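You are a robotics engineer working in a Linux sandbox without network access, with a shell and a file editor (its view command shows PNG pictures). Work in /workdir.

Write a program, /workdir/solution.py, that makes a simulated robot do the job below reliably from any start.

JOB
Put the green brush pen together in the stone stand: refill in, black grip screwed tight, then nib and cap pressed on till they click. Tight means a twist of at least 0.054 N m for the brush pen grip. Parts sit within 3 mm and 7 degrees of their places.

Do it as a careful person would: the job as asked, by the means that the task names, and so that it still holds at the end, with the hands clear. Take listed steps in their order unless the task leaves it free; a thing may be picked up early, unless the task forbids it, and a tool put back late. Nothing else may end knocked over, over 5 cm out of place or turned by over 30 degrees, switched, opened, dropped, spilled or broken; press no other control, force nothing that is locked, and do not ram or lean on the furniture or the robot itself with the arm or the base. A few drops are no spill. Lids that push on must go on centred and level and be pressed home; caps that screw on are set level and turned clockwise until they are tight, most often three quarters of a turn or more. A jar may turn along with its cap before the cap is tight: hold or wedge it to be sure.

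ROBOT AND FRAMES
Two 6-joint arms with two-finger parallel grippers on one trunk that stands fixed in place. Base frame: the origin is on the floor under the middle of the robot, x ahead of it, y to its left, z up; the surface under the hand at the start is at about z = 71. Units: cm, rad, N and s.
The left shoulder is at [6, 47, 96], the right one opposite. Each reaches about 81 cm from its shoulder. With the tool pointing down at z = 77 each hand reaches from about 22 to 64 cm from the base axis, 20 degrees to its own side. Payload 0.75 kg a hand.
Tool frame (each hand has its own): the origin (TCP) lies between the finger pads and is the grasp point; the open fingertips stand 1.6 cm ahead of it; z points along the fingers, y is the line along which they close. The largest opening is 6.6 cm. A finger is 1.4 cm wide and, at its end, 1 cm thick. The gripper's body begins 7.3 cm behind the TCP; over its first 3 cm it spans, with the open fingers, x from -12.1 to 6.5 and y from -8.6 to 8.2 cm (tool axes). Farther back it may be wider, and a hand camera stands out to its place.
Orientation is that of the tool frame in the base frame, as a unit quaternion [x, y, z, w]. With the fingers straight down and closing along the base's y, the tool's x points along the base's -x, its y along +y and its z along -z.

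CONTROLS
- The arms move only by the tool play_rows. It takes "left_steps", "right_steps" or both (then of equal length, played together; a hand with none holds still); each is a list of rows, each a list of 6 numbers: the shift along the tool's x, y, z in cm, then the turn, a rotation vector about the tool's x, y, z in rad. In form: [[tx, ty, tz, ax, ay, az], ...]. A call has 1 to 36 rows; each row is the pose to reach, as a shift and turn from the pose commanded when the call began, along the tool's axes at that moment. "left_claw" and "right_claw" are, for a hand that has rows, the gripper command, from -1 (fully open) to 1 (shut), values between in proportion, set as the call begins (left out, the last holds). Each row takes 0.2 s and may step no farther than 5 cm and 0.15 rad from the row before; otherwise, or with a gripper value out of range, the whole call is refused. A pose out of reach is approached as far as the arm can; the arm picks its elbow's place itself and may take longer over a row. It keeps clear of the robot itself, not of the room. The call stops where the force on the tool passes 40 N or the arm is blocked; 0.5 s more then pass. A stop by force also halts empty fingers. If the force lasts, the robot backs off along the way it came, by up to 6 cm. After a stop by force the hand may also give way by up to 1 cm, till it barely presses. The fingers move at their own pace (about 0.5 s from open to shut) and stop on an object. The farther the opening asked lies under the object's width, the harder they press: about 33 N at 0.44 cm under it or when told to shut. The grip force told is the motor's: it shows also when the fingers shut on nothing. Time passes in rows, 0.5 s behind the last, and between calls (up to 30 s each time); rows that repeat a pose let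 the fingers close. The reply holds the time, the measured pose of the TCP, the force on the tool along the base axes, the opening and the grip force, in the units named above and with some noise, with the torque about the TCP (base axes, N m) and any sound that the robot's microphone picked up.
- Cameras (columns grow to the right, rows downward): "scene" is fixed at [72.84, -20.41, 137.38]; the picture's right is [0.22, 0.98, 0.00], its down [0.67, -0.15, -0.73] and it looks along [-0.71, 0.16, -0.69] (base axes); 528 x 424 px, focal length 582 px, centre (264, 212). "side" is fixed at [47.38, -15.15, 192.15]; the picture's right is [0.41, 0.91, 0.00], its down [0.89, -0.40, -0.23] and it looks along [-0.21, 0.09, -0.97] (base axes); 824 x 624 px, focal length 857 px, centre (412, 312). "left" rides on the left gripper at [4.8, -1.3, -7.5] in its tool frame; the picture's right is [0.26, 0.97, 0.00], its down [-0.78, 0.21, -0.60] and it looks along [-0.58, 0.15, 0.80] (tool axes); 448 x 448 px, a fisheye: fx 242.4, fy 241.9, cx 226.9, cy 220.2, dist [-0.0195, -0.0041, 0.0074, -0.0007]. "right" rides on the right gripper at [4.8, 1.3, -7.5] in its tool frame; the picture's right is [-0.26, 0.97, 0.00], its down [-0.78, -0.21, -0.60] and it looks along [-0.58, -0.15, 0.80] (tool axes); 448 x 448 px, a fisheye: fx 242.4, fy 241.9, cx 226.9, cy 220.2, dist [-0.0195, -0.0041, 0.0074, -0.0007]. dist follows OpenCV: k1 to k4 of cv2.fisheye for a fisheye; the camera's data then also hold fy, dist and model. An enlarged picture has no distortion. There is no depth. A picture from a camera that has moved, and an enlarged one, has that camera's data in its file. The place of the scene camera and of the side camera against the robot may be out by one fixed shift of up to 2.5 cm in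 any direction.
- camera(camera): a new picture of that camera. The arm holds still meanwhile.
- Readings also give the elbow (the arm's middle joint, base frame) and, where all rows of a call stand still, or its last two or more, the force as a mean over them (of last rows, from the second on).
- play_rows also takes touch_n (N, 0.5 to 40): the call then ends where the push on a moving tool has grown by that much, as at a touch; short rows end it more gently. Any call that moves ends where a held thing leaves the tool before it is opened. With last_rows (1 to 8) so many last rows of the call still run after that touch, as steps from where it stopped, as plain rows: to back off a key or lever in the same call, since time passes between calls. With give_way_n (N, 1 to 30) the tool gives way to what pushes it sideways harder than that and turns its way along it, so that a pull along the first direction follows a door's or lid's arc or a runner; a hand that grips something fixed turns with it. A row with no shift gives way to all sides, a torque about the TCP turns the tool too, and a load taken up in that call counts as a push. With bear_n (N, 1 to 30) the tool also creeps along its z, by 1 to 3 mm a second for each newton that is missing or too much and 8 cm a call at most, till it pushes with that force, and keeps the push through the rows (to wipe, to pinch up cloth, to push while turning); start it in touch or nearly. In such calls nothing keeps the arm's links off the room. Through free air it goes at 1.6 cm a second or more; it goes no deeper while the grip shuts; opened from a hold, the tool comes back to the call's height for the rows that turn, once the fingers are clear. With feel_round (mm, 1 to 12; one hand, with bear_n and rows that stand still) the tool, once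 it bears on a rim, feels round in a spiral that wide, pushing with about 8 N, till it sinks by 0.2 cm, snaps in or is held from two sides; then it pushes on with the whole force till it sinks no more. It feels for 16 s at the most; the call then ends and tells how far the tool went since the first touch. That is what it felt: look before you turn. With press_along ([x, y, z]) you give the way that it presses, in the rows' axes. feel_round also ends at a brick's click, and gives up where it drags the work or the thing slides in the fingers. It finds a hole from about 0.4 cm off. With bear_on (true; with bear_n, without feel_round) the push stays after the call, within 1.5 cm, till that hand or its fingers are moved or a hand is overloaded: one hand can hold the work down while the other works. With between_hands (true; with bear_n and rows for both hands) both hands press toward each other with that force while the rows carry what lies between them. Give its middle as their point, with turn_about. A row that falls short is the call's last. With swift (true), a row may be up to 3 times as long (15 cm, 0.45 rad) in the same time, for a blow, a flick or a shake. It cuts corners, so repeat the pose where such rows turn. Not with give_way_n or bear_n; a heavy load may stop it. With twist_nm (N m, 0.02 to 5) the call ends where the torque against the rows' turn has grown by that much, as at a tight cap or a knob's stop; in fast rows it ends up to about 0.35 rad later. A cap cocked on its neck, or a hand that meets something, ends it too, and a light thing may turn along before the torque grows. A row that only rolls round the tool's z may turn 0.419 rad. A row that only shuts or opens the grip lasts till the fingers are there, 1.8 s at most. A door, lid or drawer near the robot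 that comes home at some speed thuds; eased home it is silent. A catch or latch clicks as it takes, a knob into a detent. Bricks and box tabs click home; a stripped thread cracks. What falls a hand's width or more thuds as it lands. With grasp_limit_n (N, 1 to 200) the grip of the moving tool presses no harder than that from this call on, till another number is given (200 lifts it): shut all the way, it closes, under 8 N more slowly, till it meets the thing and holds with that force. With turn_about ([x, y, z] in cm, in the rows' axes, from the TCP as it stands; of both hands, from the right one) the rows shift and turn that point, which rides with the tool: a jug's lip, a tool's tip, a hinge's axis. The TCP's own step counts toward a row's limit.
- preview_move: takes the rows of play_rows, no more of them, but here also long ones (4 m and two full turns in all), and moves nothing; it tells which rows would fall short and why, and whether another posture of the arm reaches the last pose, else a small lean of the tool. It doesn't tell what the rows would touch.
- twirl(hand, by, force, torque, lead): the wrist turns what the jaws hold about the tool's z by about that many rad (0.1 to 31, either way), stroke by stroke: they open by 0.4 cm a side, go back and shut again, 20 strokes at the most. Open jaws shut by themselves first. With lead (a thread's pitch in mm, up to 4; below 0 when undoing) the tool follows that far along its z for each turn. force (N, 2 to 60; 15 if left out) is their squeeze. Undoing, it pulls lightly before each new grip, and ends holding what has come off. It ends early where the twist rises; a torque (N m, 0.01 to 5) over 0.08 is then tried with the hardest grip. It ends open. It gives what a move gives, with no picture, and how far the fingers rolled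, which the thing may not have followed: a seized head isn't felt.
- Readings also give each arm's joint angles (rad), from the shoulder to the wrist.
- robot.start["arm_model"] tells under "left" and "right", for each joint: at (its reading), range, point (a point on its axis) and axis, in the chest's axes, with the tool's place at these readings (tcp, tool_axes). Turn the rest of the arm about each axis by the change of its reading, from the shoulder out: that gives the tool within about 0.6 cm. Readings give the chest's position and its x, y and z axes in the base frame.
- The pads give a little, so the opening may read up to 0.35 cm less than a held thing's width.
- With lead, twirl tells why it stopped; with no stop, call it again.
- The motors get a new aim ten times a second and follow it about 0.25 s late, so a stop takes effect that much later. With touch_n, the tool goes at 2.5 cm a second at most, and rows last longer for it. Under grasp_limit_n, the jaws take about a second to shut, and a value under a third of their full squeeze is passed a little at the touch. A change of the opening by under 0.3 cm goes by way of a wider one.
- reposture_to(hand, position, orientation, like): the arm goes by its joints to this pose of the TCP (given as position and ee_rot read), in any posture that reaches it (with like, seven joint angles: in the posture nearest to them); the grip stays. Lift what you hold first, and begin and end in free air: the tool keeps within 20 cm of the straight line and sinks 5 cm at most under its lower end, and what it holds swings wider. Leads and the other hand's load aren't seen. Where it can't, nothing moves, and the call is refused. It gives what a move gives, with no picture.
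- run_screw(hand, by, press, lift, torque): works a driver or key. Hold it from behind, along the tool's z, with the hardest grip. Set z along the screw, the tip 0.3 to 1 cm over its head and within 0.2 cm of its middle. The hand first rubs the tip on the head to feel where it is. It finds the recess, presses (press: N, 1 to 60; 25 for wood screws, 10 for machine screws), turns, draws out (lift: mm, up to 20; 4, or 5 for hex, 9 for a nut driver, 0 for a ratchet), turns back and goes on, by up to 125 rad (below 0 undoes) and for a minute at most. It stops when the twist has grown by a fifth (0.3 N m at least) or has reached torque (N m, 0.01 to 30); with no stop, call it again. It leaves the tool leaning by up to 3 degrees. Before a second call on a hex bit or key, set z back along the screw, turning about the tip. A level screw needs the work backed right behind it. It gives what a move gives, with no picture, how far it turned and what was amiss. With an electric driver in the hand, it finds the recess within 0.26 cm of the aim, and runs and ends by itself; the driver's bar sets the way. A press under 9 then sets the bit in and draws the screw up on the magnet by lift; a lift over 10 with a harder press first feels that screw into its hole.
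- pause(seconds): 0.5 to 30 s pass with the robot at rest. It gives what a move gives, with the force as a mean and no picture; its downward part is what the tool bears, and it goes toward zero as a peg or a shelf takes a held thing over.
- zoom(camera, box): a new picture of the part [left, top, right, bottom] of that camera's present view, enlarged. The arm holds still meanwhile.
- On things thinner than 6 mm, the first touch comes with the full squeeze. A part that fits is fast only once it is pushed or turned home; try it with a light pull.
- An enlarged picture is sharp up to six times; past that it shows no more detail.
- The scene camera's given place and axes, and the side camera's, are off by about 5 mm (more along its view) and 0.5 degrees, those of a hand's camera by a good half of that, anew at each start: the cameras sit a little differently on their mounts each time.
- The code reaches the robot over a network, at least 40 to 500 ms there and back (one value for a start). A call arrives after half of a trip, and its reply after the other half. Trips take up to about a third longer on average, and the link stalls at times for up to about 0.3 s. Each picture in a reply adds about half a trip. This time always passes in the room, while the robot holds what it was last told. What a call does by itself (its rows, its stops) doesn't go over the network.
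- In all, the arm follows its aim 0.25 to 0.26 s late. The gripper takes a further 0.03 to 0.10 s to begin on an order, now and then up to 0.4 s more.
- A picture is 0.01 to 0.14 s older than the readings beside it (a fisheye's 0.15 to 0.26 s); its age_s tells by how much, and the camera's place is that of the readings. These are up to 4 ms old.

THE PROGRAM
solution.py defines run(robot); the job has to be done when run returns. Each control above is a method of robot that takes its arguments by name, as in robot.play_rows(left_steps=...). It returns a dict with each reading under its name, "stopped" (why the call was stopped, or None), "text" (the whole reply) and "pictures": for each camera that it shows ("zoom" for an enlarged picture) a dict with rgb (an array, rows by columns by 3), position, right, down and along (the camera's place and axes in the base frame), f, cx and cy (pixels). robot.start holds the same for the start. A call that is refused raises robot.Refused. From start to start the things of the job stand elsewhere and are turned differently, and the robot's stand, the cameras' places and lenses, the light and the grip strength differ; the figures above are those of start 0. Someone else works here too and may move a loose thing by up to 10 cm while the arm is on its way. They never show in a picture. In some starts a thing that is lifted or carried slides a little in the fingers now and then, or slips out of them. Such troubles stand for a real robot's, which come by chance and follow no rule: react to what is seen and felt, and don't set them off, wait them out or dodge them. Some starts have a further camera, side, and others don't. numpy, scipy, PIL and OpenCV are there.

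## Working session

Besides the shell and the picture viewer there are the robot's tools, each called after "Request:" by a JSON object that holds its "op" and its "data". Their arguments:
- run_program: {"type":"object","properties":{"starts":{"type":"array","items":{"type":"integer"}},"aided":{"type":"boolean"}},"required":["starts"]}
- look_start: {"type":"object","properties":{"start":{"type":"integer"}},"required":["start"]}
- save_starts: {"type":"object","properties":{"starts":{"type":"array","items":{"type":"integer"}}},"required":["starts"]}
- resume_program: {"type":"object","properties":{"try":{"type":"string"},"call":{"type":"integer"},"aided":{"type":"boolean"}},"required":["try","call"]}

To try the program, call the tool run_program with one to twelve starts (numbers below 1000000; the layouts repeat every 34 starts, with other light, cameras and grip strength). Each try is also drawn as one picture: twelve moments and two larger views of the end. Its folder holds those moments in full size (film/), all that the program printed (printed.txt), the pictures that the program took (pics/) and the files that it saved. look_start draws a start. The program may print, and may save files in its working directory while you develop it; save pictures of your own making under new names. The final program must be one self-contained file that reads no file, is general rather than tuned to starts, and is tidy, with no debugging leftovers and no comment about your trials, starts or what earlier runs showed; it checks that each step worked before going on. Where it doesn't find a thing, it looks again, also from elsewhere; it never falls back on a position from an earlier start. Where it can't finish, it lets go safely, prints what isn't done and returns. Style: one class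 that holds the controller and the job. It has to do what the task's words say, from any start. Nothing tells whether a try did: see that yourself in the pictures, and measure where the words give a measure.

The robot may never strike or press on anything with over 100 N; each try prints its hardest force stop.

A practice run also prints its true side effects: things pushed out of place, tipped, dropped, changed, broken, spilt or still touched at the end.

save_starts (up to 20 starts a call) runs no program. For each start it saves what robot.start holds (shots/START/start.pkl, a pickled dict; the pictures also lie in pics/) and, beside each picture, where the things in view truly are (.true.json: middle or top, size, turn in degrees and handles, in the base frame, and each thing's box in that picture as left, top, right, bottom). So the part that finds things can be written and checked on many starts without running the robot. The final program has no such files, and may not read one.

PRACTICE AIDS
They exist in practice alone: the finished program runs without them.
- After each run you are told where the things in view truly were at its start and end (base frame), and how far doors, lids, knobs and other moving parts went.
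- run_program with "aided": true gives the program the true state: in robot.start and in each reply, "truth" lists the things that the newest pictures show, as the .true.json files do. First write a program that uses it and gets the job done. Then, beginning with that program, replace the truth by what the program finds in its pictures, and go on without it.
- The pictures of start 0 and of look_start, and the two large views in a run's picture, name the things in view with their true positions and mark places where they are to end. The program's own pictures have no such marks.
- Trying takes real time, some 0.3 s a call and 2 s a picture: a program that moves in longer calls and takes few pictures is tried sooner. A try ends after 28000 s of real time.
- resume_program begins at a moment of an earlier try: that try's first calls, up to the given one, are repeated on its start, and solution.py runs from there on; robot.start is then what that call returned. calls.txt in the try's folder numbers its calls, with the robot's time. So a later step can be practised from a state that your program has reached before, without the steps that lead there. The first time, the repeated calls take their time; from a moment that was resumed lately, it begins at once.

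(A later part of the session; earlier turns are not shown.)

Request:
{"op": "run_program", "data": {"starts": [500101,731442,90817,268355,412906,857230,33579,649128,175964,988713]}}

```text
start 500101: the program ran to its end; ended at 645 s after 253 calls; force stops 0; side effects: none; picture: runs/017_start500101/film.png
truly, at the start (base frame, cm): ink refill middle [44.0, 17.6, 78.2], turned -90.0 degrees; brush pen grip middle [44.0, 3.0, 77.1], turned -90.0 degrees; brush nib middle [44.0, 13.0, 76.3], turned -90.0 degrees; green brush pen cap middle [44.0, -1.6, 77.4], turned -90.0 degrees; brush pen barrel middle [44.0, 8.0, 77.4], turned -90.0 degrees; stone pen stand middle [42.0, 8.0, 73.3], turned -90.0 degrees; left table drawer middle [49.1, -12.0, 61.2], slid to 0.0 (shut 0.0, open 28.0); sponge middle [67.0, 24.0, 72.6]; long double marker cap middle [70.2, -11.7, 71.6], turned 81.0 degrees; short grey twin marker cap middle [66.0, -27.7, 72.1], turned 92.0 degrees; short red twin marker cap middle [65.8, -27.0, 71.4], turned 92.0 degrees; white gel pen middle [68.6, -24.4, 71.4], turned -90.0 degrees
truly, at the end (base frame, cm): ink refill middle [43.9, 8.0, 78.1], turned -50.0 degrees; brush pen grip middle [44.0, 8.0, 83.2], turned -91.0 degrees; brush nib middle [44.0, 8.0, 86.2], turned -44.0 degrees; green brush pen cap middle [44.0, 8.0, 86.2], turned -79.0 degrees; brush pen barrel middle [44.0, 8.0, 77.4], turned -90.0 degrees; stone pen stand middle [42.0, 8.0, 73.3], turned -90.0 degrees; left table drawer middle [49.1, -12.0, 61.2], slid to 0.0 (shut 0.0, open 28.0); sponge middle [67.0, 24.0, 72.6]; long double marker cap middle [70.2, -11.7, 71.6], turned 81.0 degrees; short red twin marker cap middle [65.8, -27.0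, 71.4], turned 92.0 degrees; short grey twin marker cap middle [66.0, -27.7, 72.1], turned 92.0 degrees; white gel pen middle [68.6, -24.4, 71.4], turned -90.0 degrees; thick black marker middle [73.2, -9.7, 71.8], turned -97.0 degrees; frosted gel pen middle [70.0, -22.0, 71.4], turned -97.0 degrees; olive gel pen middle [73.3, -7.1, 71.4], turned -94.0 degrees; grey rollerball pen middle [73.4, -3.5, 71.5], turned -92.0 degrees
truly, parts that move: left table drawer slides from 0 (shut) to 280 (open) mm: 0 at the start, 0 to 0 on the way, 0 at the end; broad pen nib turns from 0 (shut) to 2 (open) degrees: 0 at the start, 0 to 0 on the way, 0 at the end
The refill is in its place.
The grip is in its place.
The grip is screwed down and holds against 0.17 N m.
The nib is in its place, with a click.
The cap is in its place, with a click.
The brush pen is put together.

start 731442: the program ran to its end; ended at 624 s after 248 calls; force stops 0; side effects: none; picture: runs/017_start731442/film.png
truly, at the start (base frame, cm): ink refill middle [39.0, 2.6, 78.2], turned -90.0 degrees; brush pen grip middle [34.0, -15.8, 77.7], turned -72.0 degrees; brush nib middle [39.0, -2.0, 76.3], turned -90.0 degrees; green brush pen cap middle [39.0, -16.6, 77.4], turned -90.0 degrees; brush pen barrel middle [39.0, -7.0, 77.4], turned -90.0 degrees; stone pen stand middle [37.0, -7.0, 73.3], turned -90.0 degrees; broad pen nib middle [62.6, -28.4, 71.4], turned to 0.0 degrees (shut 0.0, open 2.0); left table drawer middle [44.1, -27.0, 61.2], slid to 0.0 (shut 0.0, open 28.0); short grey twin marker cap middle [61.0, -42.7, 72.1], turned 92.0 degrees; short red twin marker cap middle [60.8, -42.0, 71.4], turned 92.0 degrees; white gel pen middle [63.6,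 -39.4, 71.4], turned -90.0 degrees; long double marker cap middle [65.2, -26.7, 71.6], turned 81.0 degrees; sponge middle [62.0, 9.0, 72.6]; frosted gel pen middle [65.0, -37.0, 71.4], turned -97.0 degrees; short fine liner cap middle [60.6, -44.9, 71.4], turned 90.0 degrees; blue gel pen middle [64.0, -43.6, 71.9], turned -89.0 degrees
truly, at the end (base frame, cm): ink refill middle [39.0, -7.0, 78.1], turned -88.0 degrees; brush pen grip middle [39.0, -7.0, 83.2], turned 22.0 degrees; brush nib middle [39.0, -7.0, 86.2], turned -71.0 degrees; green brush pen cap middle [39.0, -7.0, 86.2], turned -141.0 degrees; brush pen barrel middle [39.0, -7.0, 77.4], turned -90.0 degrees; stone pen stand middle [37.0, -7.0, 73.3], turned -90.0 degrees; left table drawer middle [44.1, -27.0, 61.2], slid to 0.0 (shut 0.0, open 28.0); sponge middle [62.0, 9.0, 72.6]; broad pen nib middle [62.6, -28.4, 71.4], turned to 0.0 degrees (shut 0.0, open 2.0); long double marker cap middle [65.2, -26.7, 71.6], turned 81.0 degrees
truly, parts that move: broad pen nib turns from 0 (shut) to 2 (open) degrees: 0 at the start, 0 to 0 on the way, 0 at the end; left table drawer slides from 0 (shut) to 280 (open) mm: 0 at the start, 0 to 0 on the way, 0 at the end; pen button slides from 0 (shut) to 5 (open) mm: -0 at the start, -0 to -0 on the way, -0 at the end
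The refill is in its place.
The grip is in its place.
The grip is screwed down and holds against 0.19 N m.
The nib is in its place, with a click.
The cap is in its place, with a click.
The brush pen is put together.

start 90817: the program ran to its end; ended at 941 s after 350 calls; force stops 0; side effects: none; picture: runs/017_start90817/film.png
truly, at the start (base frame, cm): ink refill middle [44.0, 2.6, 78.2], turned -90.0 degrees; brush pen grip middle [44.0, -12.0, 77.1], turned -90.0 degrees; brush nib middle [44.0, -2.0, 76.3], turned -90.0 degrees; green brush pen cap middle [44.0, -16.6, 77.4], turned -90.0 degrees; brush pen barrel middle [44.0, -7.0, 77.4], turned -90.0 degrees; stone pen stand middle [42.0, -7.0, 73.3], turned -90.0 degrees; sponge middle [67.0, 9.0, 72.6]; left table drawer middle [49.1, -27.0, 61.2], slid to 0.0 (shut 0.0, open 28.0); long double marker cap middle [70.2, -26.7, 71.6], turned 81.0 degrees
truly, at the end (base frame, cm): ink refill middle [43.5, -7.7, 78.1], turned -82.0 degrees; brush pen grip middle [43.5, -7.7, 83.2], turned -135.0 degrees; brush nib middle [43.5, -7.7, 86.2], turned 14.0 degrees; green brush pen cap middle [43.5, -7.7, 86.2], turned -140.0 degrees; brush pen barrel middle [43.5, -7.7, 77.4], turned -91.0 degrees; stone pen stand middle [41.5, -7.6, 73.3], turned -91.0 degrees; left table drawer middle [49.1, -27.0, 61.2], slid to 0.0 (shut 0.0, open 28.0); sponge middle [67.0, 9.0, 72.6]
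truly, parts that move: left table drawer slides from 0 (shut) to 280 (open) mm: 0 at the start, 0 to 0 on the way, 0 at the end; broad pen nib turns from 0 (shut) to 2 (open) degrees: 0 at the start, 0 to 0 on the way, 0 at the end; pen button slides from 0 (shut) to 5 (open) mm: -0 at the start, -0 to -0 on the way, -0 at the end
The refill is in its place.
The grip is in its place.
Setback in screwing the grip tight: a stroke on the grip was held up
The grip is in its place.
Setback in screwing the grip tight: a stroke on the grip was held up
The grip is in its place.
Setback in screwing the grip tight: a stroke on the grip was held up
The grip is in its place.
The grip is screwed down and holds against 0.18 N m.
The nib is in its place, with a click.
The cap is in its place, with a click.
The brush pen is put together.

start 268355: the program ran to its end; ended at 718 s after 297 calls; force stops 0; side effects: none; picture: runs/017_start268355/film.png
truly, at the start (base frame, cm): ink refill middle [39.0, 2.6, 78.2], turned -90.0 degrees; brush pen grip middle [39.0, -12.0, 77.1], turned -90.0 degrees; brush nib middle [39.0, -2.0, 76.3], turned -90.0 degrees; green brush pen cap middle [39.0, -16.6, 77.4], turned -90.0 degrees; brush pen barrel middle [39.0, -7.0, 77.4], turned -90.0 degrees; stone pen stand middle [37.0, -7.0, 73.3], turned -90.0 degrees; sponge middle [62.0, 9.0, 72.6]
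truly, at the end (base frame, cm): ink refill middle [39.0, -7.0, 78.1], turned -85.0 degrees; brush pen grip middle [39.0, -7.0, 83.2], turned -146.0 degrees; brush nib middle [39.0, -7.0, 86.2], turned -54.0 degrees; green brush pen cap middle [39.0, -7.0, 86.2], turned -172.0 degrees; brush pen barrel middle [39.0, -7.0, 77.4], turned -90.0 degrees; stone pen stand middle [37.0, -7.0, 73.3], turned -90.0 degrees; left table drawer middle [44.1, -27.0, 61.2], slid to 0.0 (shut 0.0, open 28.0); sponge middle [62.0, 9.0, 72.6]; long double marker cap middle [65.2, -26.7, 71.6], turned 81.0 degrees
truly, parts that move: left table drawer slides from 0 (shut) to 280 (open) mm: 0 at the start, 0 to 0 on the way, 0 at the end; broad pen nib turns from 0 (shut) to 2 (open) degrees: 0 at the start, 0 to 0 on the way, 0 at the end; pen button slides from 0 (shut) to 5 (open) mm: -0 at the start, -0 to -0 on the way, -0 at the end
The refill is in its place.
The grip is in its place.
Setback in screwing the grip tight: a stroke on the grip was held up
The grip is in its place.
The grip is screwed down and holds against 0.13 N m.
The nib is in its place, with a click.
The cap is in its place, with a click.
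The brush pen is put together.

start 412906: the program ran to its end; ended at 800 s after 280 calls; force stops 0; side effects: none; picture: runs/017_start412906/film.png
truly, at the start (base frame, cm): ink refill middle [44.0, -2.4, 78.2], turned -90.0 degrees; brush pen grip middle [44.0, -17.0, 77.1], turned -90.0 degrees; brush nib middle [44.0, -7.0, 76.3], turned -90.0 degrees; green brush pen cap middle [44.0, -21.6, 77.4], turned -90.0 degrees; brush pen barrel middle [44.0, -12.0, 77.4], turned -90.0 degrees; stone pen stand middle [42.0, -12.0, 73.3], turned -90.0 degrees; left table drawer middle [49.2, -32.0, 61.2], slid to 0.0 (shut 0.0, open 28.0); short red twin marker cap middle [65.8, -47.0, 71.4], turned 92.0 degrees; white gel pen middle [68.6, -44.4, 71.4], turned -90.0 degrees; long double marker cap middle [70.2, -31.7, 71.6], turned 81.0 degrees; frosted gel pen middle [70.0, -41.9, 71.4], turned -97.0 degrees; blue gel pen middle [69.0, -48.6, 71.9], turned -89.0 degrees; thick black marker middle [73.2, -29.7, 71.8], turned -97.0 degrees; short black twin marker cap middle [65.8, -51.8, 71.4], turned 90.0 degrees; black charcoal pencil middle [70.8, -45.9, 71.4], turned -88.0 degrees; grey twin-tip pen middle [73.7, -34.4, 71.4], turned -100.0 degrees
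truly, at the end (base frame, cm): ink refill middle [43.9, -12.1, 78.1], turned -90.0 degrees; brush pen grip middle [44.0, -12.0, 83.2], turned -150.0 degrees; brush nib middle [44.0, -12.0, 86.2], turned -59.0 degrees; green brush pen cap middle [44.0, -12.0, 86.2], turned -141.0 degrees; brush pen barrel middle [44.0, -12.0, 77.4], turned -90.0 degrees; stone pen stand middle [42.0, -12.0, 73.3], turned -90.0 degrees; left table drawer middle [49.2, -32.0, 61.2], slid to 0.0 (shut 0.0, open 28.0); sponge middle [67.0, 4.0, 72.6]
truly, parts that move: left table drawer slides from 0 (shut) to 280 (open) mm: 0 at the start, 0 to 0 on the way, 0 at the end; pen button slides from 0 (shut) to 5 (open) mm: -0 at the start, -0 to -0 on the way, -0 at the end; broad pen nib turns from 0 (shut) to 2 (open) degrees: 0 at the start, 0 to 0 on the way, 0 at the end
The refill is in its place.
The grip is in its place.
The grip is screwed down and holds against 0.15 N m.
The nib is in its place, with a click.
The cap is in its place, with a click.
The brush pen is put together.

start 857230: the program ran to its end; ended at 743 s after 284 calls; force stops 0; side effects: none; picture: runs/017_start857230/film.png
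truly, at the start (base frame, cm): ink refill middle [49.0, -2.4, 78.2], turned -90.0 degrees; brush pen grip middle [49.0, -17.0, 77.1], turned -90.0 degrees; brush nib middle [49.0, -7.0, 76.3], turned -90.0 degrees; green brush pen cap middle [49.0, -21.6, 77.4], turned -90.0 degrees; brush pen barrel middle [49.0, -12.0, 77.4], turned -90.0 degrees; stone pen stand middle [47.0, -12.0, 73.3], turned -90.0 degrees
truly, at the end (base frame, cm): ink refill middle [49.0, -12.1, 78.1], turned -91.0 degrees; brush pen grip middle [49.0, -12.0, 83.2], turned -142.0 degrees; brush nib middle [49.0, -12.0, 86.2], turned 35.0 degrees; green brush pen cap middle [49.0, -12.0, 86.2], turned -140.0 degrees; brush pen barrel middle [49.0, -12.0, 77.4], turned -90.0 degrees; stone pen stand middle [47.0, -12.0, 73.3], turned -90.0 degrees; left table drawer middle [54.1, -32.0, 61.2], slid to 0.0 (shut 0.0, open 28.0); sponge middle [72.0, 4.0, 72.6]
truly, parts that move: left table drawer slides from 0 (shut) to 280 (open) mm: 0 at the start, 0 to 0 on the way, 0 at the end; broad pen nib turns from 0 (shut) to 2 (open) degrees: 0 at the start, 0 to 0 on the way, 0 at the end; pen button slides from 0 (shut) to 5 (open) mm: -0 at the start, -0 to -0 on the way, -0 at the end
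The refill is in its place.
The grip is in its place.
The grip is screwed down and holds against 0.16 N m.
The nib is in its place, with a click.
The cap is in its place, with a click.
The brush pen is put together.

start 33579: the program ran to its end; ended at 655 s after 266 calls; force stops 0; side effects: none; picture: runs/017_start33579/film.png
truly, at the start (base frame, cm): ink refill middle [39.0, 2.6, 78.2], turned -90.0 degrees; brush pen grip middle [39.0, -12.0, 77.1], turned -90.0 degrees; brush nib middle [39.0, -2.0, 76.3], turned -90.0 degrees; green brush pen cap middle [39.0, -16.6, 77.4], turned -90.0 degrees; brush pen barrel middle [39.0, -7.0, 77.4], turned -90.0 degrees; stone pen stand middle [37.0, -7.0, 73.3], turned -90.0 degrees; sponge middle [62.0, 9.0, 72.6]; broad pen nib middle [62.6, -28.4, 71.4], turned to 0.0 degrees (shut 0.0, open 2.0); short grey twin marker cap middle [61.0, -42.6, 72.1], turned 92.0 degrees; short red twin marker cap middle [60.8, -42.0, 71.4], turned 92.0 degrees; white gel pen middle [63.6, -39.4, 71.4], turned -90.0 degrees; long double marker cap middle [65.2, -26.7, 71.6], turned 81.0 degrees
truly, at the end (base frame, cm): ink refill middle [38.9, -7.1, 78.1], turned -90.0 degrees; brush pen grip middle [39.0, -7.0, 83.2], turned -132.0 degrees; brush nib middle [39.0, -7.0, 86.2], turned -53.0 degrees; green brush pen cap middle [39.0, -7.0, 86.2], turned -143.0 degrees; brush pen barrel middle [39.0, -7.0, 77.4], turned -90.0 degrees; stone pen stand middle [37.0, -7.0, 73.3], turned -90.0 degrees; left table drawer middle [44.2, -27.0, 61.2], slid to 0.0 (shut 0.0, open 28.0); sponge middle [62.0, 9.0, 72.6]; broad pen nib middle [62.6, -28.4, 71.4], turned to 0.0 degrees (shut 0.0, open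 2.0); long double marker cap middle [65.2, -26.7, 71.6], turned 81.0 degrees
truly, parts that move: broad pen nib turns from 0 (shut) to 2 (open) degrees: 0 at the start, 0 to 0 on the way, 0 at the end; left table drawer slides from 0 (shut) to 280 (open) mm: 0 at the start, 0 to 0 on the way, 0 at the end; pen button slides from 0 (shut) to 5 (open) mm: -0 at the start, -0 to -0 on the way, -0 at the end
The refill is in its place.
The grip is in its place.
The grip is screwed down and holds against 0.13 N m.
The nib is in its place, with a click.
The cap is in its place, with a click.
The brush pen is put together.

start 649128: the program ran to its end; ended at 654 s after 272 calls; force stops 0; side effects: none; picture: runs/017_start649128/film.png
truly, at the start (base frame, cm): ink refill middle [39.0, 2.6, 78.2], turned -90.0 degrees; brush pen grip middle [34.0, -15.8, 77.7], turned -72.0 degrees; brush nib middle [39.0, -2.0, 76.3], turned -90.0 degrees; green brush pen cap middle [39.0, -16.6, 77.4], turned -90.0 degrees; brush pen barrel middle [39.0, -7.0, 77.4], turned -90.0 degrees; stone pen stand middle [37.0, -7.0, 73.3], turned -90.0 degrees; sponge middle [62.0, 9.0, 72.6]
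truly, at the end (base frame, cm): ink refill middle [39.0, -7.1, 78.1], turned -90.0 degrees; brush pen grip middle [39.0, -7.0, 83.2], turned 11.0 degrees; brush nib middle [39.0, -7.0, 86.2], turned -54.0 degrees; green brush pen cap middle [39.0, -7.0, 86.2], turned -142.0 degrees; brush pen barrel middle [39.0, -7.0, 77.4], turned -90.0 degrees; stone pen stand middle [37.0, -7.0, 73.3], turned -90.0 degrees; left table drawer middle [44.1, -27.0, 61.2], slid to 0.0 (shut 0.0, open 28.0); sponge middle [62.0, 9.0, 72.6]; broad pen nib middle [62.6, -28.4, 71.4], turned to 0.0 degrees (shut 0.0, open 2.0); long double marker cap middle [65.2, -26.7, 71.6], turned 81.0 degrees
truly, parts that move: left table drawer slides from 0 (shut) to 280 (open) mm: 0 at the start, 0 to 0 on the way, 0 at the end; broad pen nib turns from 0 (shut) to 2 (open) degrees: 0 at the start, 0 to 0 on the way, 0 at the end; pen button slides from 0 (shut) to 5 (open) mm: -0 at the start, -0 to -0 on the way, -0 at the end
The refill is in its place.
The grip is in its place.
The grip is screwed down and holds against 0.17 N m.
The nib is in its place, with a click.
The cap is in its place, with a click.
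The brush pen is put together.

start 175964: the program ran to its end; ended at 719 s after 256 calls; force stops 0; side effects: none; picture: runs/017_start175964/film.png
truly, at the start (base frame, cm): ink refill middle [44.0, 17.6, 78.2], turned -90.0 degrees; brush pen grip middle [44.0, 3.0, 77.1], turned -90.0 degrees; brush nib middle [44.0, 13.0, 76.3], turned -90.0 degrees; green brush pen cap middle [44.0, -1.6, 77.4], turned -90.0 degrees; brush pen barrel middle [44.0, 8.0, 77.4], turned -90.0 degrees; stone pen stand middle [42.0, 8.0, 73.3], turned -90.0 degrees
truly, at the end (base frame, cm): ink refill middle [43.9, 8.0, 78.1], turned -147.0 degrees; brush pen grip middle [44.0, 8.0, 83.2], turned -17.0 degrees; brush nib middle [44.0, 8.0, 86.2], turned -20.0 degrees; green brush pen cap middle [44.0, 8.0, 86.2], turned -69.0 degrees; brush pen barrel middle [44.0, 8.0, 77.4], turned -90.0 degrees; stone pen stand middle [42.0, 8.0, 73.3], turned -90.0 degrees; left table drawer middle [49.1, -12.0, 61.2], slid to 0.0 (shut 0.0, open 28.0); broad pen nib middle [67.6, -13.4, 71.4], turned to 0.0 degrees (shut 0.0, open 2.0); sponge middle [67.0, 24.0, 72.6]; long double marker cap middle [70.2, -11.7, 71.6], turned 81.0 degrees; short red twin marker cap middle [65.8, -27.0, 71.4], turned 92.0 degrees; short grey twin marker cap middle [66.0, -27.7, 72.1], turned 92.0 degrees; white gel pen middle [68.6, -24.4, 71.4], turned -90.0 degrees; thick black marker middle [73.2, -9.7, 71.8], turned -97.0 degrees; frosted gel pen middle [70.0, -22.0, 71.4], turned -97.0 degrees; olive gel pen middle [73.3, -7.1, 71.4], turned -94.0 degrees
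truly, parts that move: left table drawer slides from 0 (shut) to 280 (open) mm: 0 at the start, 0 to 0 on the way, 0 at the end; broad pen nib turns from 0 (shut) to 2 (open) degrees: 0 at the start, 0 to 0 on the way, 0 at the end; pen button slides from 0 (shut) to 5 (open) mm: -0 at the start, -0 to -0 on the way, -0 at the end
The refill is in its place.
The grip is in its place.
The grip is screwed down and holds against 0.17 N m.
The nib is in its place, with a click.
The cap is in its place, with a click.
The brush pen is put together.

start 988713: the program ran to its end; ended at 700 s after 255 calls; force stops 0; side effects: none; picture: runs/017_start988713/film.png
truly, at the start (base frame, cm): ink refill middle [39.0, 2.6, 78.2], turned -90.0 degrees; brush pen grip middle [39.0, -12.0, 77.1], turned -90.0 degrees; brush nib middle [39.0, -2.0, 76.3], turned -90.0 degrees; green brush pen cap middle [39.0, -16.6, 77.4], turned -90.0 degrees; brush pen barrel middle [39.0, -7.0, 77.4], turned -90.0 degrees; stone pen stand middle [37.0, -7.0, 73.3], turned -90.0 degrees; sponge middle [62.0, 9.0, 72.6]
truly, at the end (base frame, cm): ink refill middle [39.0, -7.0, 78.1], turned -88.0 degrees; brush pen grip middle [39.0, -7.0, 83.2], turned -145.0 degrees; brush nib middle [39.0, -7.0, 86.2], turned -51.0 degrees; green brush pen cap middle [39.0, -7.0, 86.2], turned -142.0 degrees; brush pen barrel middle [39.0, -7.0, 77.4], turned -90.0 degrees; stone pen stand middle [37.0, -7.0, 73.3], turned -90.0 degrees; left table drawer middle [44.1, -27.0, 61.2], slid to 0.0 (shut 0.0, open 28.0); sponge middle [62.0, 9.0, 72.6]; long double marker cap middle [65.2, -26.7, 71.6], turned 81.0 degrees
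truly, parts that move: left table drawer slides from 0 (shut) to 280 (open) mm: 0 at the start, 0 to 0 on the way, 0 at the end; pen button slides from 0 (shut) to 5 (open) mm: -0 at the start, -0 to -0 on the way, -0 at the end; broad pen nib turns from 0 (shut) to 2 (open) degrees: 0 at the start, 0 to 0 on the way, 0 at the end
The refill is in its place.
The grip is in its place.
The grip is screwed down and holds against 0.13 N m.
The nib is in its place, with a click.
The cap is in its place, with a click.
The brush pen is put together.
```

```bash
cd /workdir && ls && wc -l solution.py src/*.py && ls runs | tail -15 && cat runs/017_start90817/printed.txt
```

```text
__pycache__
a1.py
a2.py
a3.py
a4.py
an1.py
an2.py
an3.py
an4.py
devx.py
dl.py
ed.py
eng.py
fake.py
fin.sh
fk.sh
g1.pkl
kin.py
mk.sh
mkx.sh
old
ov.py
p1.pkl
p2.pkl
pf.py
pics
pm.py
runs
sh1.py
shots
solution.py
src
st.py
start0
t1.py
t2.py
t3.py
t4.py
v
vt.py
x1.py
x2.py
x3.py
x4.py
x5.py
x6.py
x7.py
x8.py
xd.py
  1663 solution.py
    84 src/a_geom.py
    84 src/b_model.py
   362 src/c_vision.py
     3 src/d_tones.py
   122 src/e_arm.py
   657 src/f_ctrl.py
   347 src/g_job.py
     4 src/h_run.py
  3326 total
016_start43
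016_start44
016_start47
016_start48
016_start49
017_start175964
017_start268355
017_start33579
017_start412906
017_start500101
017_start649128
017_start731442
017_start857230
017_start90817
017_start988713
The refill is in its place.
The grip is in its place.
Setback in screwing the grip tight: a stroke on the grip was held up
The grip is in its place.
Setback in screwing the grip tight: a stroke on the grip was held up
The grip is in its place.
Setback in screwing the grip tight: a stroke on the grip was held up
The grip is in its place.
The grip is screwed down and holds against 0.18 N m.
The nib is in its place, with a click.
The cap is in its place, with a click.
The brush pen is put together.
```

```bash
cd /workdir && cat src/g_job.py
```

```text
    # ------------------------------------------------------------ the job

    def prepare(self):
        """Finds the stand, and learns where the cameras and the tools truly are."""
        self.things = {"stand": Record(on=None, at=pose([40, 0, TABLE_Z + STAND_HEIGHT])),
                       "barrel": Record(on="stand", at=BARREL_HOLE),
                       **{name: Record(on="stand", at=pose(part.hole)) for name, part in PARTS.items()}}
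        unsure = [arm for arm in self.arms.values() if not self.calibrate_mount(arm, arm.first_view)]
        for arm in self.arms.values():
            self.renew_command(arm)
        if not self.find_stand([self.shoot(arm) for arm in self.arms.values()]):
            self.seek_stand()
        middle = self.place_of("stand")[:3, 3]
        for swing, low in ((0, -3), (20 * DEG, 3)):
            for arm in self.in_turn():
                self.travel(arm, self.lookout(arm, middle, swing * (1 if arm.name == "left" else -1), low))
                view = self.shoot(arm)
                if arm in unsure and self.calibrate_mount(arm, view):
                    unsure.remove(arm)
                self.measure([view])

    def in_turn(self):
        """Both arms, the one that is nearer to the pen first."""
        pen = self.on_pen(12)
        return sorted(self.arms.values(), key=lambda arm: np.linalg.norm(self.tool(arm)[:2, 3] - pen[:2]))

    def look_round(self, point, low=0.0):
        """Takes both hands back to overlook a point, and gives their pictures."""
        for arm in self.in_turn():
            goal = self.lookout(arm, point, low=low)
            if np.linalg.norm(gap(goal, self.tool(arm))[:3]) > 1.5:
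                self.travel(arm, goal, None if self.held_by(arm) else FULL_WIDTH)
        return [self.shoot(arm) for arm in self.arms.values()]

    def seek_stand(self):
        """Looks for the stand from several places."""
        for point in ((42, 0), (48, -14), (48, 14), (34, 0), (56, 0)):
            if self.find_stand(self.look_round(np.array([*point, 0.0]), low=-8)):
                return
        raise Setback("the stand is not to be seen")

    def survey(self, wanted=None):
        """Makes sure of the stand and of all loose parts. The wanted one is sought farther too."""
        views = self.look_round(self.place_of("stand")[:3, 3])
        if any(share(self.measure([view]), body="stand")[0] < 0.6 for view in views):
            if not self.find_stand(views):
                self.seek_stand()
            views = self.look_round(self.place_of("stand")[:3, 3])
            if not all([self.measure([view]).good for view in views]):
                raise Setback("the stand's place is not clear")
        if wanted and wanted not in self.things:
            self.things[wanted] = Record(on="barrel", at=pose(UP * PARTS[wanted].seat))
            self.seat_gap(wanted)
        for name in [name for name in PARTS if name in self.things and self.things[name].on == "stand"]:
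            T = self.place_of(name)
            if sum(likeness(ground, SHAPES[name], T[None, :3, 3], T[None, :3, 2], 0.25)[0]
                   for ground in self.grounds(views, name)) < 0.1:
                del self.things[name]
            elif name == wanted:
                self.confirm(name, T)
        stand = self.place_of("stand")
        for name in PARTS:
            if name not in self.things:
                self.search(name, views, stand[:3, 3], 20)
        for offset in ((6, -14), (6, 14), (14, 0), (-6, 0), (8, -26), (20, -14), (20, 14)):
            if wanted is None or wanted in self.things:
                return
            point = apply(stand, [*offset, 0])
            views = self.look_round(point, low=-4)
            for view in views:
                self.measure([view])
            self.search(wanted, views, point, 16)
        if wanted not in self.things:
            raise Setback(f"the {wanted} is not to be seen")

    def pick(self, name):
        """Takes hold of a part where it is, and returns the arm that has it."""
        arm, hold = self.plan_pick(name)
        part, tips = PARTS[name], np.array([TIP_X, 0, TIP_Z])
        resting = LOOSE if self.things[name].on == "stand" else UNSEATED

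        def goal():
            return self.place_of(name) @ hold

        over = max(apply(self.place_of(name), UP * SHAPES[name].cones[-1][2])[2] - apply(goal(), tips)[2], 1) + 1.3
        self.make_way(arm, [goal(), raised(goal(), over + 6)])
        self.travel(arm, raised(goal(), over), part.width + 1.4)
        for height in (0.6, 0):
            if not self.inspect(name, [self.shoot(arm)], resting):
                raise Setback(f"the {name} is no longer where it was")
            if height:
                self.settle(arm, raised(goal(), over), tips, within=0.3, height=0.8)
                self.go(arm, raised(goal(), height))
        if self.settle(arm, goal(), tips, within=0.1, height=0.15) > 0.3:
            raise Setback(f"the fingers can't get round the {name}")
        self.set_width(arm, 0)
        if not -0.4 < arm.width - part.width < 0.2:
            self.set_width(arm, part.width + 1.4)
            raise Setback(f"the fingers missed the {name}")
        self.put(name, arm.name, self.place_of(name))
        self.things[name].at[1, 3] -= apply(self.things[name].at, UP * part.pinch)[1]
        return arm

    def lift(self, arm, name):
        """Draws a part gently out of its hole, or off the place where it rests."""
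        foot = self.place_of(name)[:3, 3]
        sunk = self.place_of("stand")[2, 3] - foot[2] if self.place_of(name)[2, 2] > 0.7 else 0
        self.creep(arm, self.things[name].at[:3, 3], foot + UP * (np.clip(sunk, 0.2, 2.5) + 0.2), 9)
        self.go(arm, raised(self.tool(arm), 2.5), pace=1.2)

    def let_go(self, arm, name, on):
        """Opens the fingers, and only then raises the hand."""
        self.put(name, on, self.place_of(name))
        self.set_width(arm, PARTS[name].width + 1.5)
        self.go(arm, raised(self.tool(arm), 3), pace=1.2)

    def lay_down(self, arm, name):
        """Lays the held part beside the stand, or stands it there if it is held so."""
        lying = self.spare_places(name)
        standing = [(cost, pose(P[:3, 3] - UP * PARTS[name].width / 2, frame(UP, P[:3, 1]))) for cost, P in lying]
        _, T = self.best_laid_down(arm, name, self.things[name].at, lying + standing)
        if T is None:
            raise Setback(f"there is no place to lay the {name} down")
        self.make_way(arm, [T, raised(T, 8)])
        self.travel(arm, raised(T, 3))
        self.measure([self.shoot(arm)])
        self.go(arm, raised(T, 0.6))
        self.creep(arm, np.array([TIP_X, 0, TIP_Z]), apply(raised(T, -0.3), [TIP_X, 0, TIP_Z]), 1.5)
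        self.let_go(arm, name, "stand")

    def approach(self, arm, poses, height, width=None):
        """Takes the hand to the first of its poses at the pen, and the other one to watch that height."""
        watcher = self.other(arm)
        self.make_way(arm, poses)
        self.travel(arm, poses[0], width)
        self.travel(watcher, self.watch_pose(watcher, self.on_pen(height), poses), FULL_WIDTH)
        self.measure([self.shoot(watcher)])

    def over_pen(self, arm, name, height):
        """The tool pose that has the held part in line with the pen, with its foot at that height."""
        P, T = self.place_of(name), self.tool(arm)
        R = align(P[:3, 2], self.place_of("barrel")[:3, 2])
        return pose(self.on_pen(height) + R @ (T[:3, 3] - P[:3, 3]), R @ T[:3, :3])

    def line_up(self, arm, name, height):
        """Brings the held part in line with the pen, by both hands' pictures."""
        length = SHAPES[name].cones[-1][2]
        for attempt in range(5):
            foot = self.place_of(name)[:3, 3]
            middle = (foot + self.on_pen(height - 1)) / 2
            views = [self.shoot(arm, middle + UP * min(length, 9) / 2, length + 3),
                     self.shoot(self.other(arm), middle + UP * min(length, 7) / 4, min(length, 7) + 3)]
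            if not self.inspect(name, views, SLID, barrel=PLAY):
                raise Setback(f"the {name} is not clearly seen in the fingers")
            goal, local = self.over_pen(arm, name, height), self.things[name].at[:3, 3]
            miss = apply(goal, local) - self.place_of(name)[:3, 3]
            askew = np.linalg.norm(gap(goal, self.tool(arm))[3:])
            near = np.linalg.norm(miss[:2]) < 0.3 and abs(miss[2]) < 0.6 and askew < 2.5 * DEG
            if miss[2] < -0.6 and np.linalg.norm(miss[:2]) > 0.3:
                self.go(arm, raised(goal, -miss[2] - 0.3))
            if self.settle(arm, goal, local) < 0.15 and near:
                return
        raise Setback(f"the {name} can't be brought in line with the pen")

    def insert(self, arm, name):
        """Lowers the held part into its place; tells whether it got there."""
        part, foot = PARTS[name], self.things[name].at[:3, 3]

        def height():
            return apply(inverse(self.place_of("barrel")), self.place_of(name)[:3, 3])[2]

        if name == "refill":
            self.creep(arm, foot, self.on_pen(part.mouth - 1.2), 1.5)
            if height() > part.mouth - 0.8:
                return False
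            tips = apply(inverse(self.things[name].at), [TIP_X, 0, TIP_Z])[2]
            self.go(arm, self.over_pen(arm, name, max(part.mouth + 0.9 - tips, part.seat)), pace=0.4, learn=False)
            return True
        if name == "grip":
            self.creep(arm, foot, self.on_pen(part.seat + 0.3), 3)
            return height() < part.seat + 0.75
        self.clicked = False
        self.creep(arm, foot, self.on_pen(part.seat + 0.5), 3, till_click=True)
        if height() > part.seat + 0.8:
            return False
        self.creep(arm, foot, self.on_pen(part.seat - 0.5), 9, till_click=True)
        return True

    def seat_gap(self, name):
        """How far a part stands above its seat on the pen, by both hands' pictures. One that isn't
        seen there counts as lost."""
        part, thing = PARTS[name], self.things[name]
        thing.at = pose(UP * np.clip(thing.at[2, 3], part.seat, part.seat + 0.6))
        views = [self.shoot(arm, self.on_pen(max(part.seat + 1, 9)), 8) for arm in self.arms.values()]
        if self.inspect(name, views, UNSEATED, barrel=PLAY) and thing.at[2, 3] > part.seat - 0.25:
            return thing.at[2, 3] - part.seat
        del self.things[name]
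        return np.inf

    def is_home(self, name):
        """Whether a part is seen to sit on the pen as it should. The grip has yet to be screwed down."""
        allowed = {"refill": 0.3, "grip": 0.8}.get(name, 0.25 if self.clicked else 0.06)
        if self.seat_gap(name) > allowed:
            return False
        height = self.things[name].at[2, 3] if name == "grip" else PARTS[name].seat
        self.things[name].at = pose(UP * height)
        print(f"The {name} is in its place" + (", with a click." if self.clicked else "."))
        self.clicked = False
        return True

    def fetch(self, name):
        """Gets a part into a hand that can hold it upright on the pen; gives the arm and that pose."""
        for _ in range(3):
            if self.things[name].on not in self.arms:
                self.lift(self.pick(name), name)
            arm, grasp = self.arms[self.things[name].on], self.things[name].at
            seated = self.best_over_pen(arm, name, grasp)[1] if grasp[2, 2] < -0.35 else None
            if seated is not None:
                return arm, seated
            self.lay_down(arm, name)
            self.survey(name)
        raise Setback(f"the {name} can't be held upright")

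    def mount(self, name):
        """Puts a part in or on the pen, and checks that it sits there."""
        part = PARTS[name]
        self.survey(name)
        if self.things[name].on == "barrel":
            if self.is_home(name):
                return
            self.survey(name)
        if self.things[name].on == "barrel":
            arm = self.pick(name)
            self.insert(arm, name)
        else:
            arm, seated = self.fetch(name)
            self.approach(arm, [raised(seated, part.top - part.seat + 2), seated], part.mouth)
            for _ in range(4):
                for height in sorted({part.top, part.mouth}, reverse=True):
                    self.line_up(arm, name, height + 0.5)
                if self.insert(arm, name):
                    break
                self.go(arm, self.over_pen(arm, name, part.top + 1.2))
            else:
                raise Setback(f"the {name} doesn't go into its place")
        self.let_go(arm, name, "barrel")
        if not self.is_home(name):
            raise Setback(f"the {name} is not home")

    def screw_grip(self):
        """Sets the grip on and turns it clockwise, stroke by stroke, till it is down and tight.
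        The squeeze is limited, so that the fingers slip before the thread could suffer."""
        self.mount("grip")
        self.look_round(self.place_of("stand")[:3, 3])
        arm, lean, first, last = self.plan_strokes()
        part, across = PARTS["grip"], TIP_X if lean else 0.1
        tips = np.array([across, 0, TIP_Z])
        proud = max(self.things["grip"].at[2, 3] - part.seat, 0)
        self.things["grip"].at = pose(UP * (part.seat + proud))

        def at(heading):
            return pinch_pose(self.on_pen(part.seat + 1.4), tool_axes(heading, lean), across)

        def swing(start, end, load=0):
            if lean:
                path = self.path_to(arm, map(at, np.linspace(start, end, int(abs(end - start) / 0.1) + 2)[1:]), 2.6)
            else:
                roll = np.eye(6)[ROLL] * (end - start) * np.sign(forward(arm, arm.q)[1][5, ROLL])
                path = np.linspace(arm.q, arm.q + roll, int(abs(end - start) / 0.135) + 2)[1:]
            if path is None or not self.follow(arm, path, learn=False, load=load):
                raise Setback("a stroke on the grip was held up")

        def stroke(stops, squeeze):
            """Turns the grip through these headings; gives the mean twist that it met."""
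            self.measure([self.shoot(arm)])
            self.settle(arm, at(first), tips, within=0.12 if lean else 0.06, height=0.3)
            self.set_width(arm, 0, force=squeeze)
            twists = []
            try:
                if abs(arm.width - part.width) > 0.4:
                    raise Setback("the fingers missed the grip")
                load = self.load_for(arm, tips, 2)
                for start, end in zip([first, *stops], stops):
                    swing(start, end, load)
                    twists.append(arm.twist / np.cos(lean))
                self.follow(arm, [arm.q], learn=False)
            finally:
                self.set_width(arm, 3.6)
            return np.mean(twists[-4:])

        middle = (first + last) / 2
        self.approach(arm, [raised(at(middle), 4.5), *map(at, np.linspace(first, last, 13))], part.seat + 1, 3.6)
        self.measure([self.shoot(arm)])
        self.settle(arm, raised(at(middle), 4.5), tips, within=0.3, height=0.8)
        self.go(arm, at(middle))
        heading, left = middle, (proud + 0.06) / PITCH_OF_THREAD * 2 * np.pi
        for squeeze in (20, 20, 20, 20, 200, 200):
            while left > 0:
                swing(heading, first)
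                heading = max(last, first - max(left, 1))
                stroke([heading], 14)
                left -= first - heading
                self.things["grip"].at = pose(UP * (part.seat + max(left / 2 / np.pi * PITCH_OF_THREAD - 0.06, 0)))
            swing(heading, first)
            heading = max(last, first - 1.5)
            twist = stroke(np.linspace(first, heading, 6)[1:], squeeze)
            if twist > 0.08:
                break
            left = 2.0
        else:
            raise Setback("the grip doesn't get tight")
        self.go(arm, raised(self.tool(arm), 4), pace=1.2)
        if self.seat_gap("grip") > 0.15:
            raise Setback("the grip is not down")
        self.things["grip"].at = pose(UP * part.seat)
        print(f"The grip is screwed down and holds against {twist:.2f} N m.")

    def withdraw(self):
        """Puts down what is still held, and takes both hands clear."""
        for arm in self.in_turn():
            name = self.held_by(arm)
            if name:
                self.lay_down(arm, name)
        for arm in self.in_turn():
            self.travel(arm, self.lookout(arm, self.place_of("stand")[:3, 3]), FULL_WIDTH)

    def work(self):
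        steps = [("finding the stand", self.prepare),
                 ("putting the refill in", lambda: self.mount("refill")),
                 ("screwing the grip tight", self.screw_grip),
                 ("pressing the nib on", lambda: self.mount("nib")),
                 ("pressing the cap on", lambda: self.mount("cap"))]
        while steps and self.attempt(*steps[0], tries=8):
            steps.pop(0)
        if not self.attempt("taking the hands clear", self.withdraw, tries=3):
            steps.append(("taking the hands clear", None))
        print("Not done: " + ", ".join(text for text, _ in steps) if steps else "The brush pen is put together.")

    def attempt(self, text, step, tries):
        for _ in range(tries):
            try:
                step()
                return True
            except (Setback, self.robot.Refused) as reason:
                print(f"Setback in {text}: {reason}")
        return False
```

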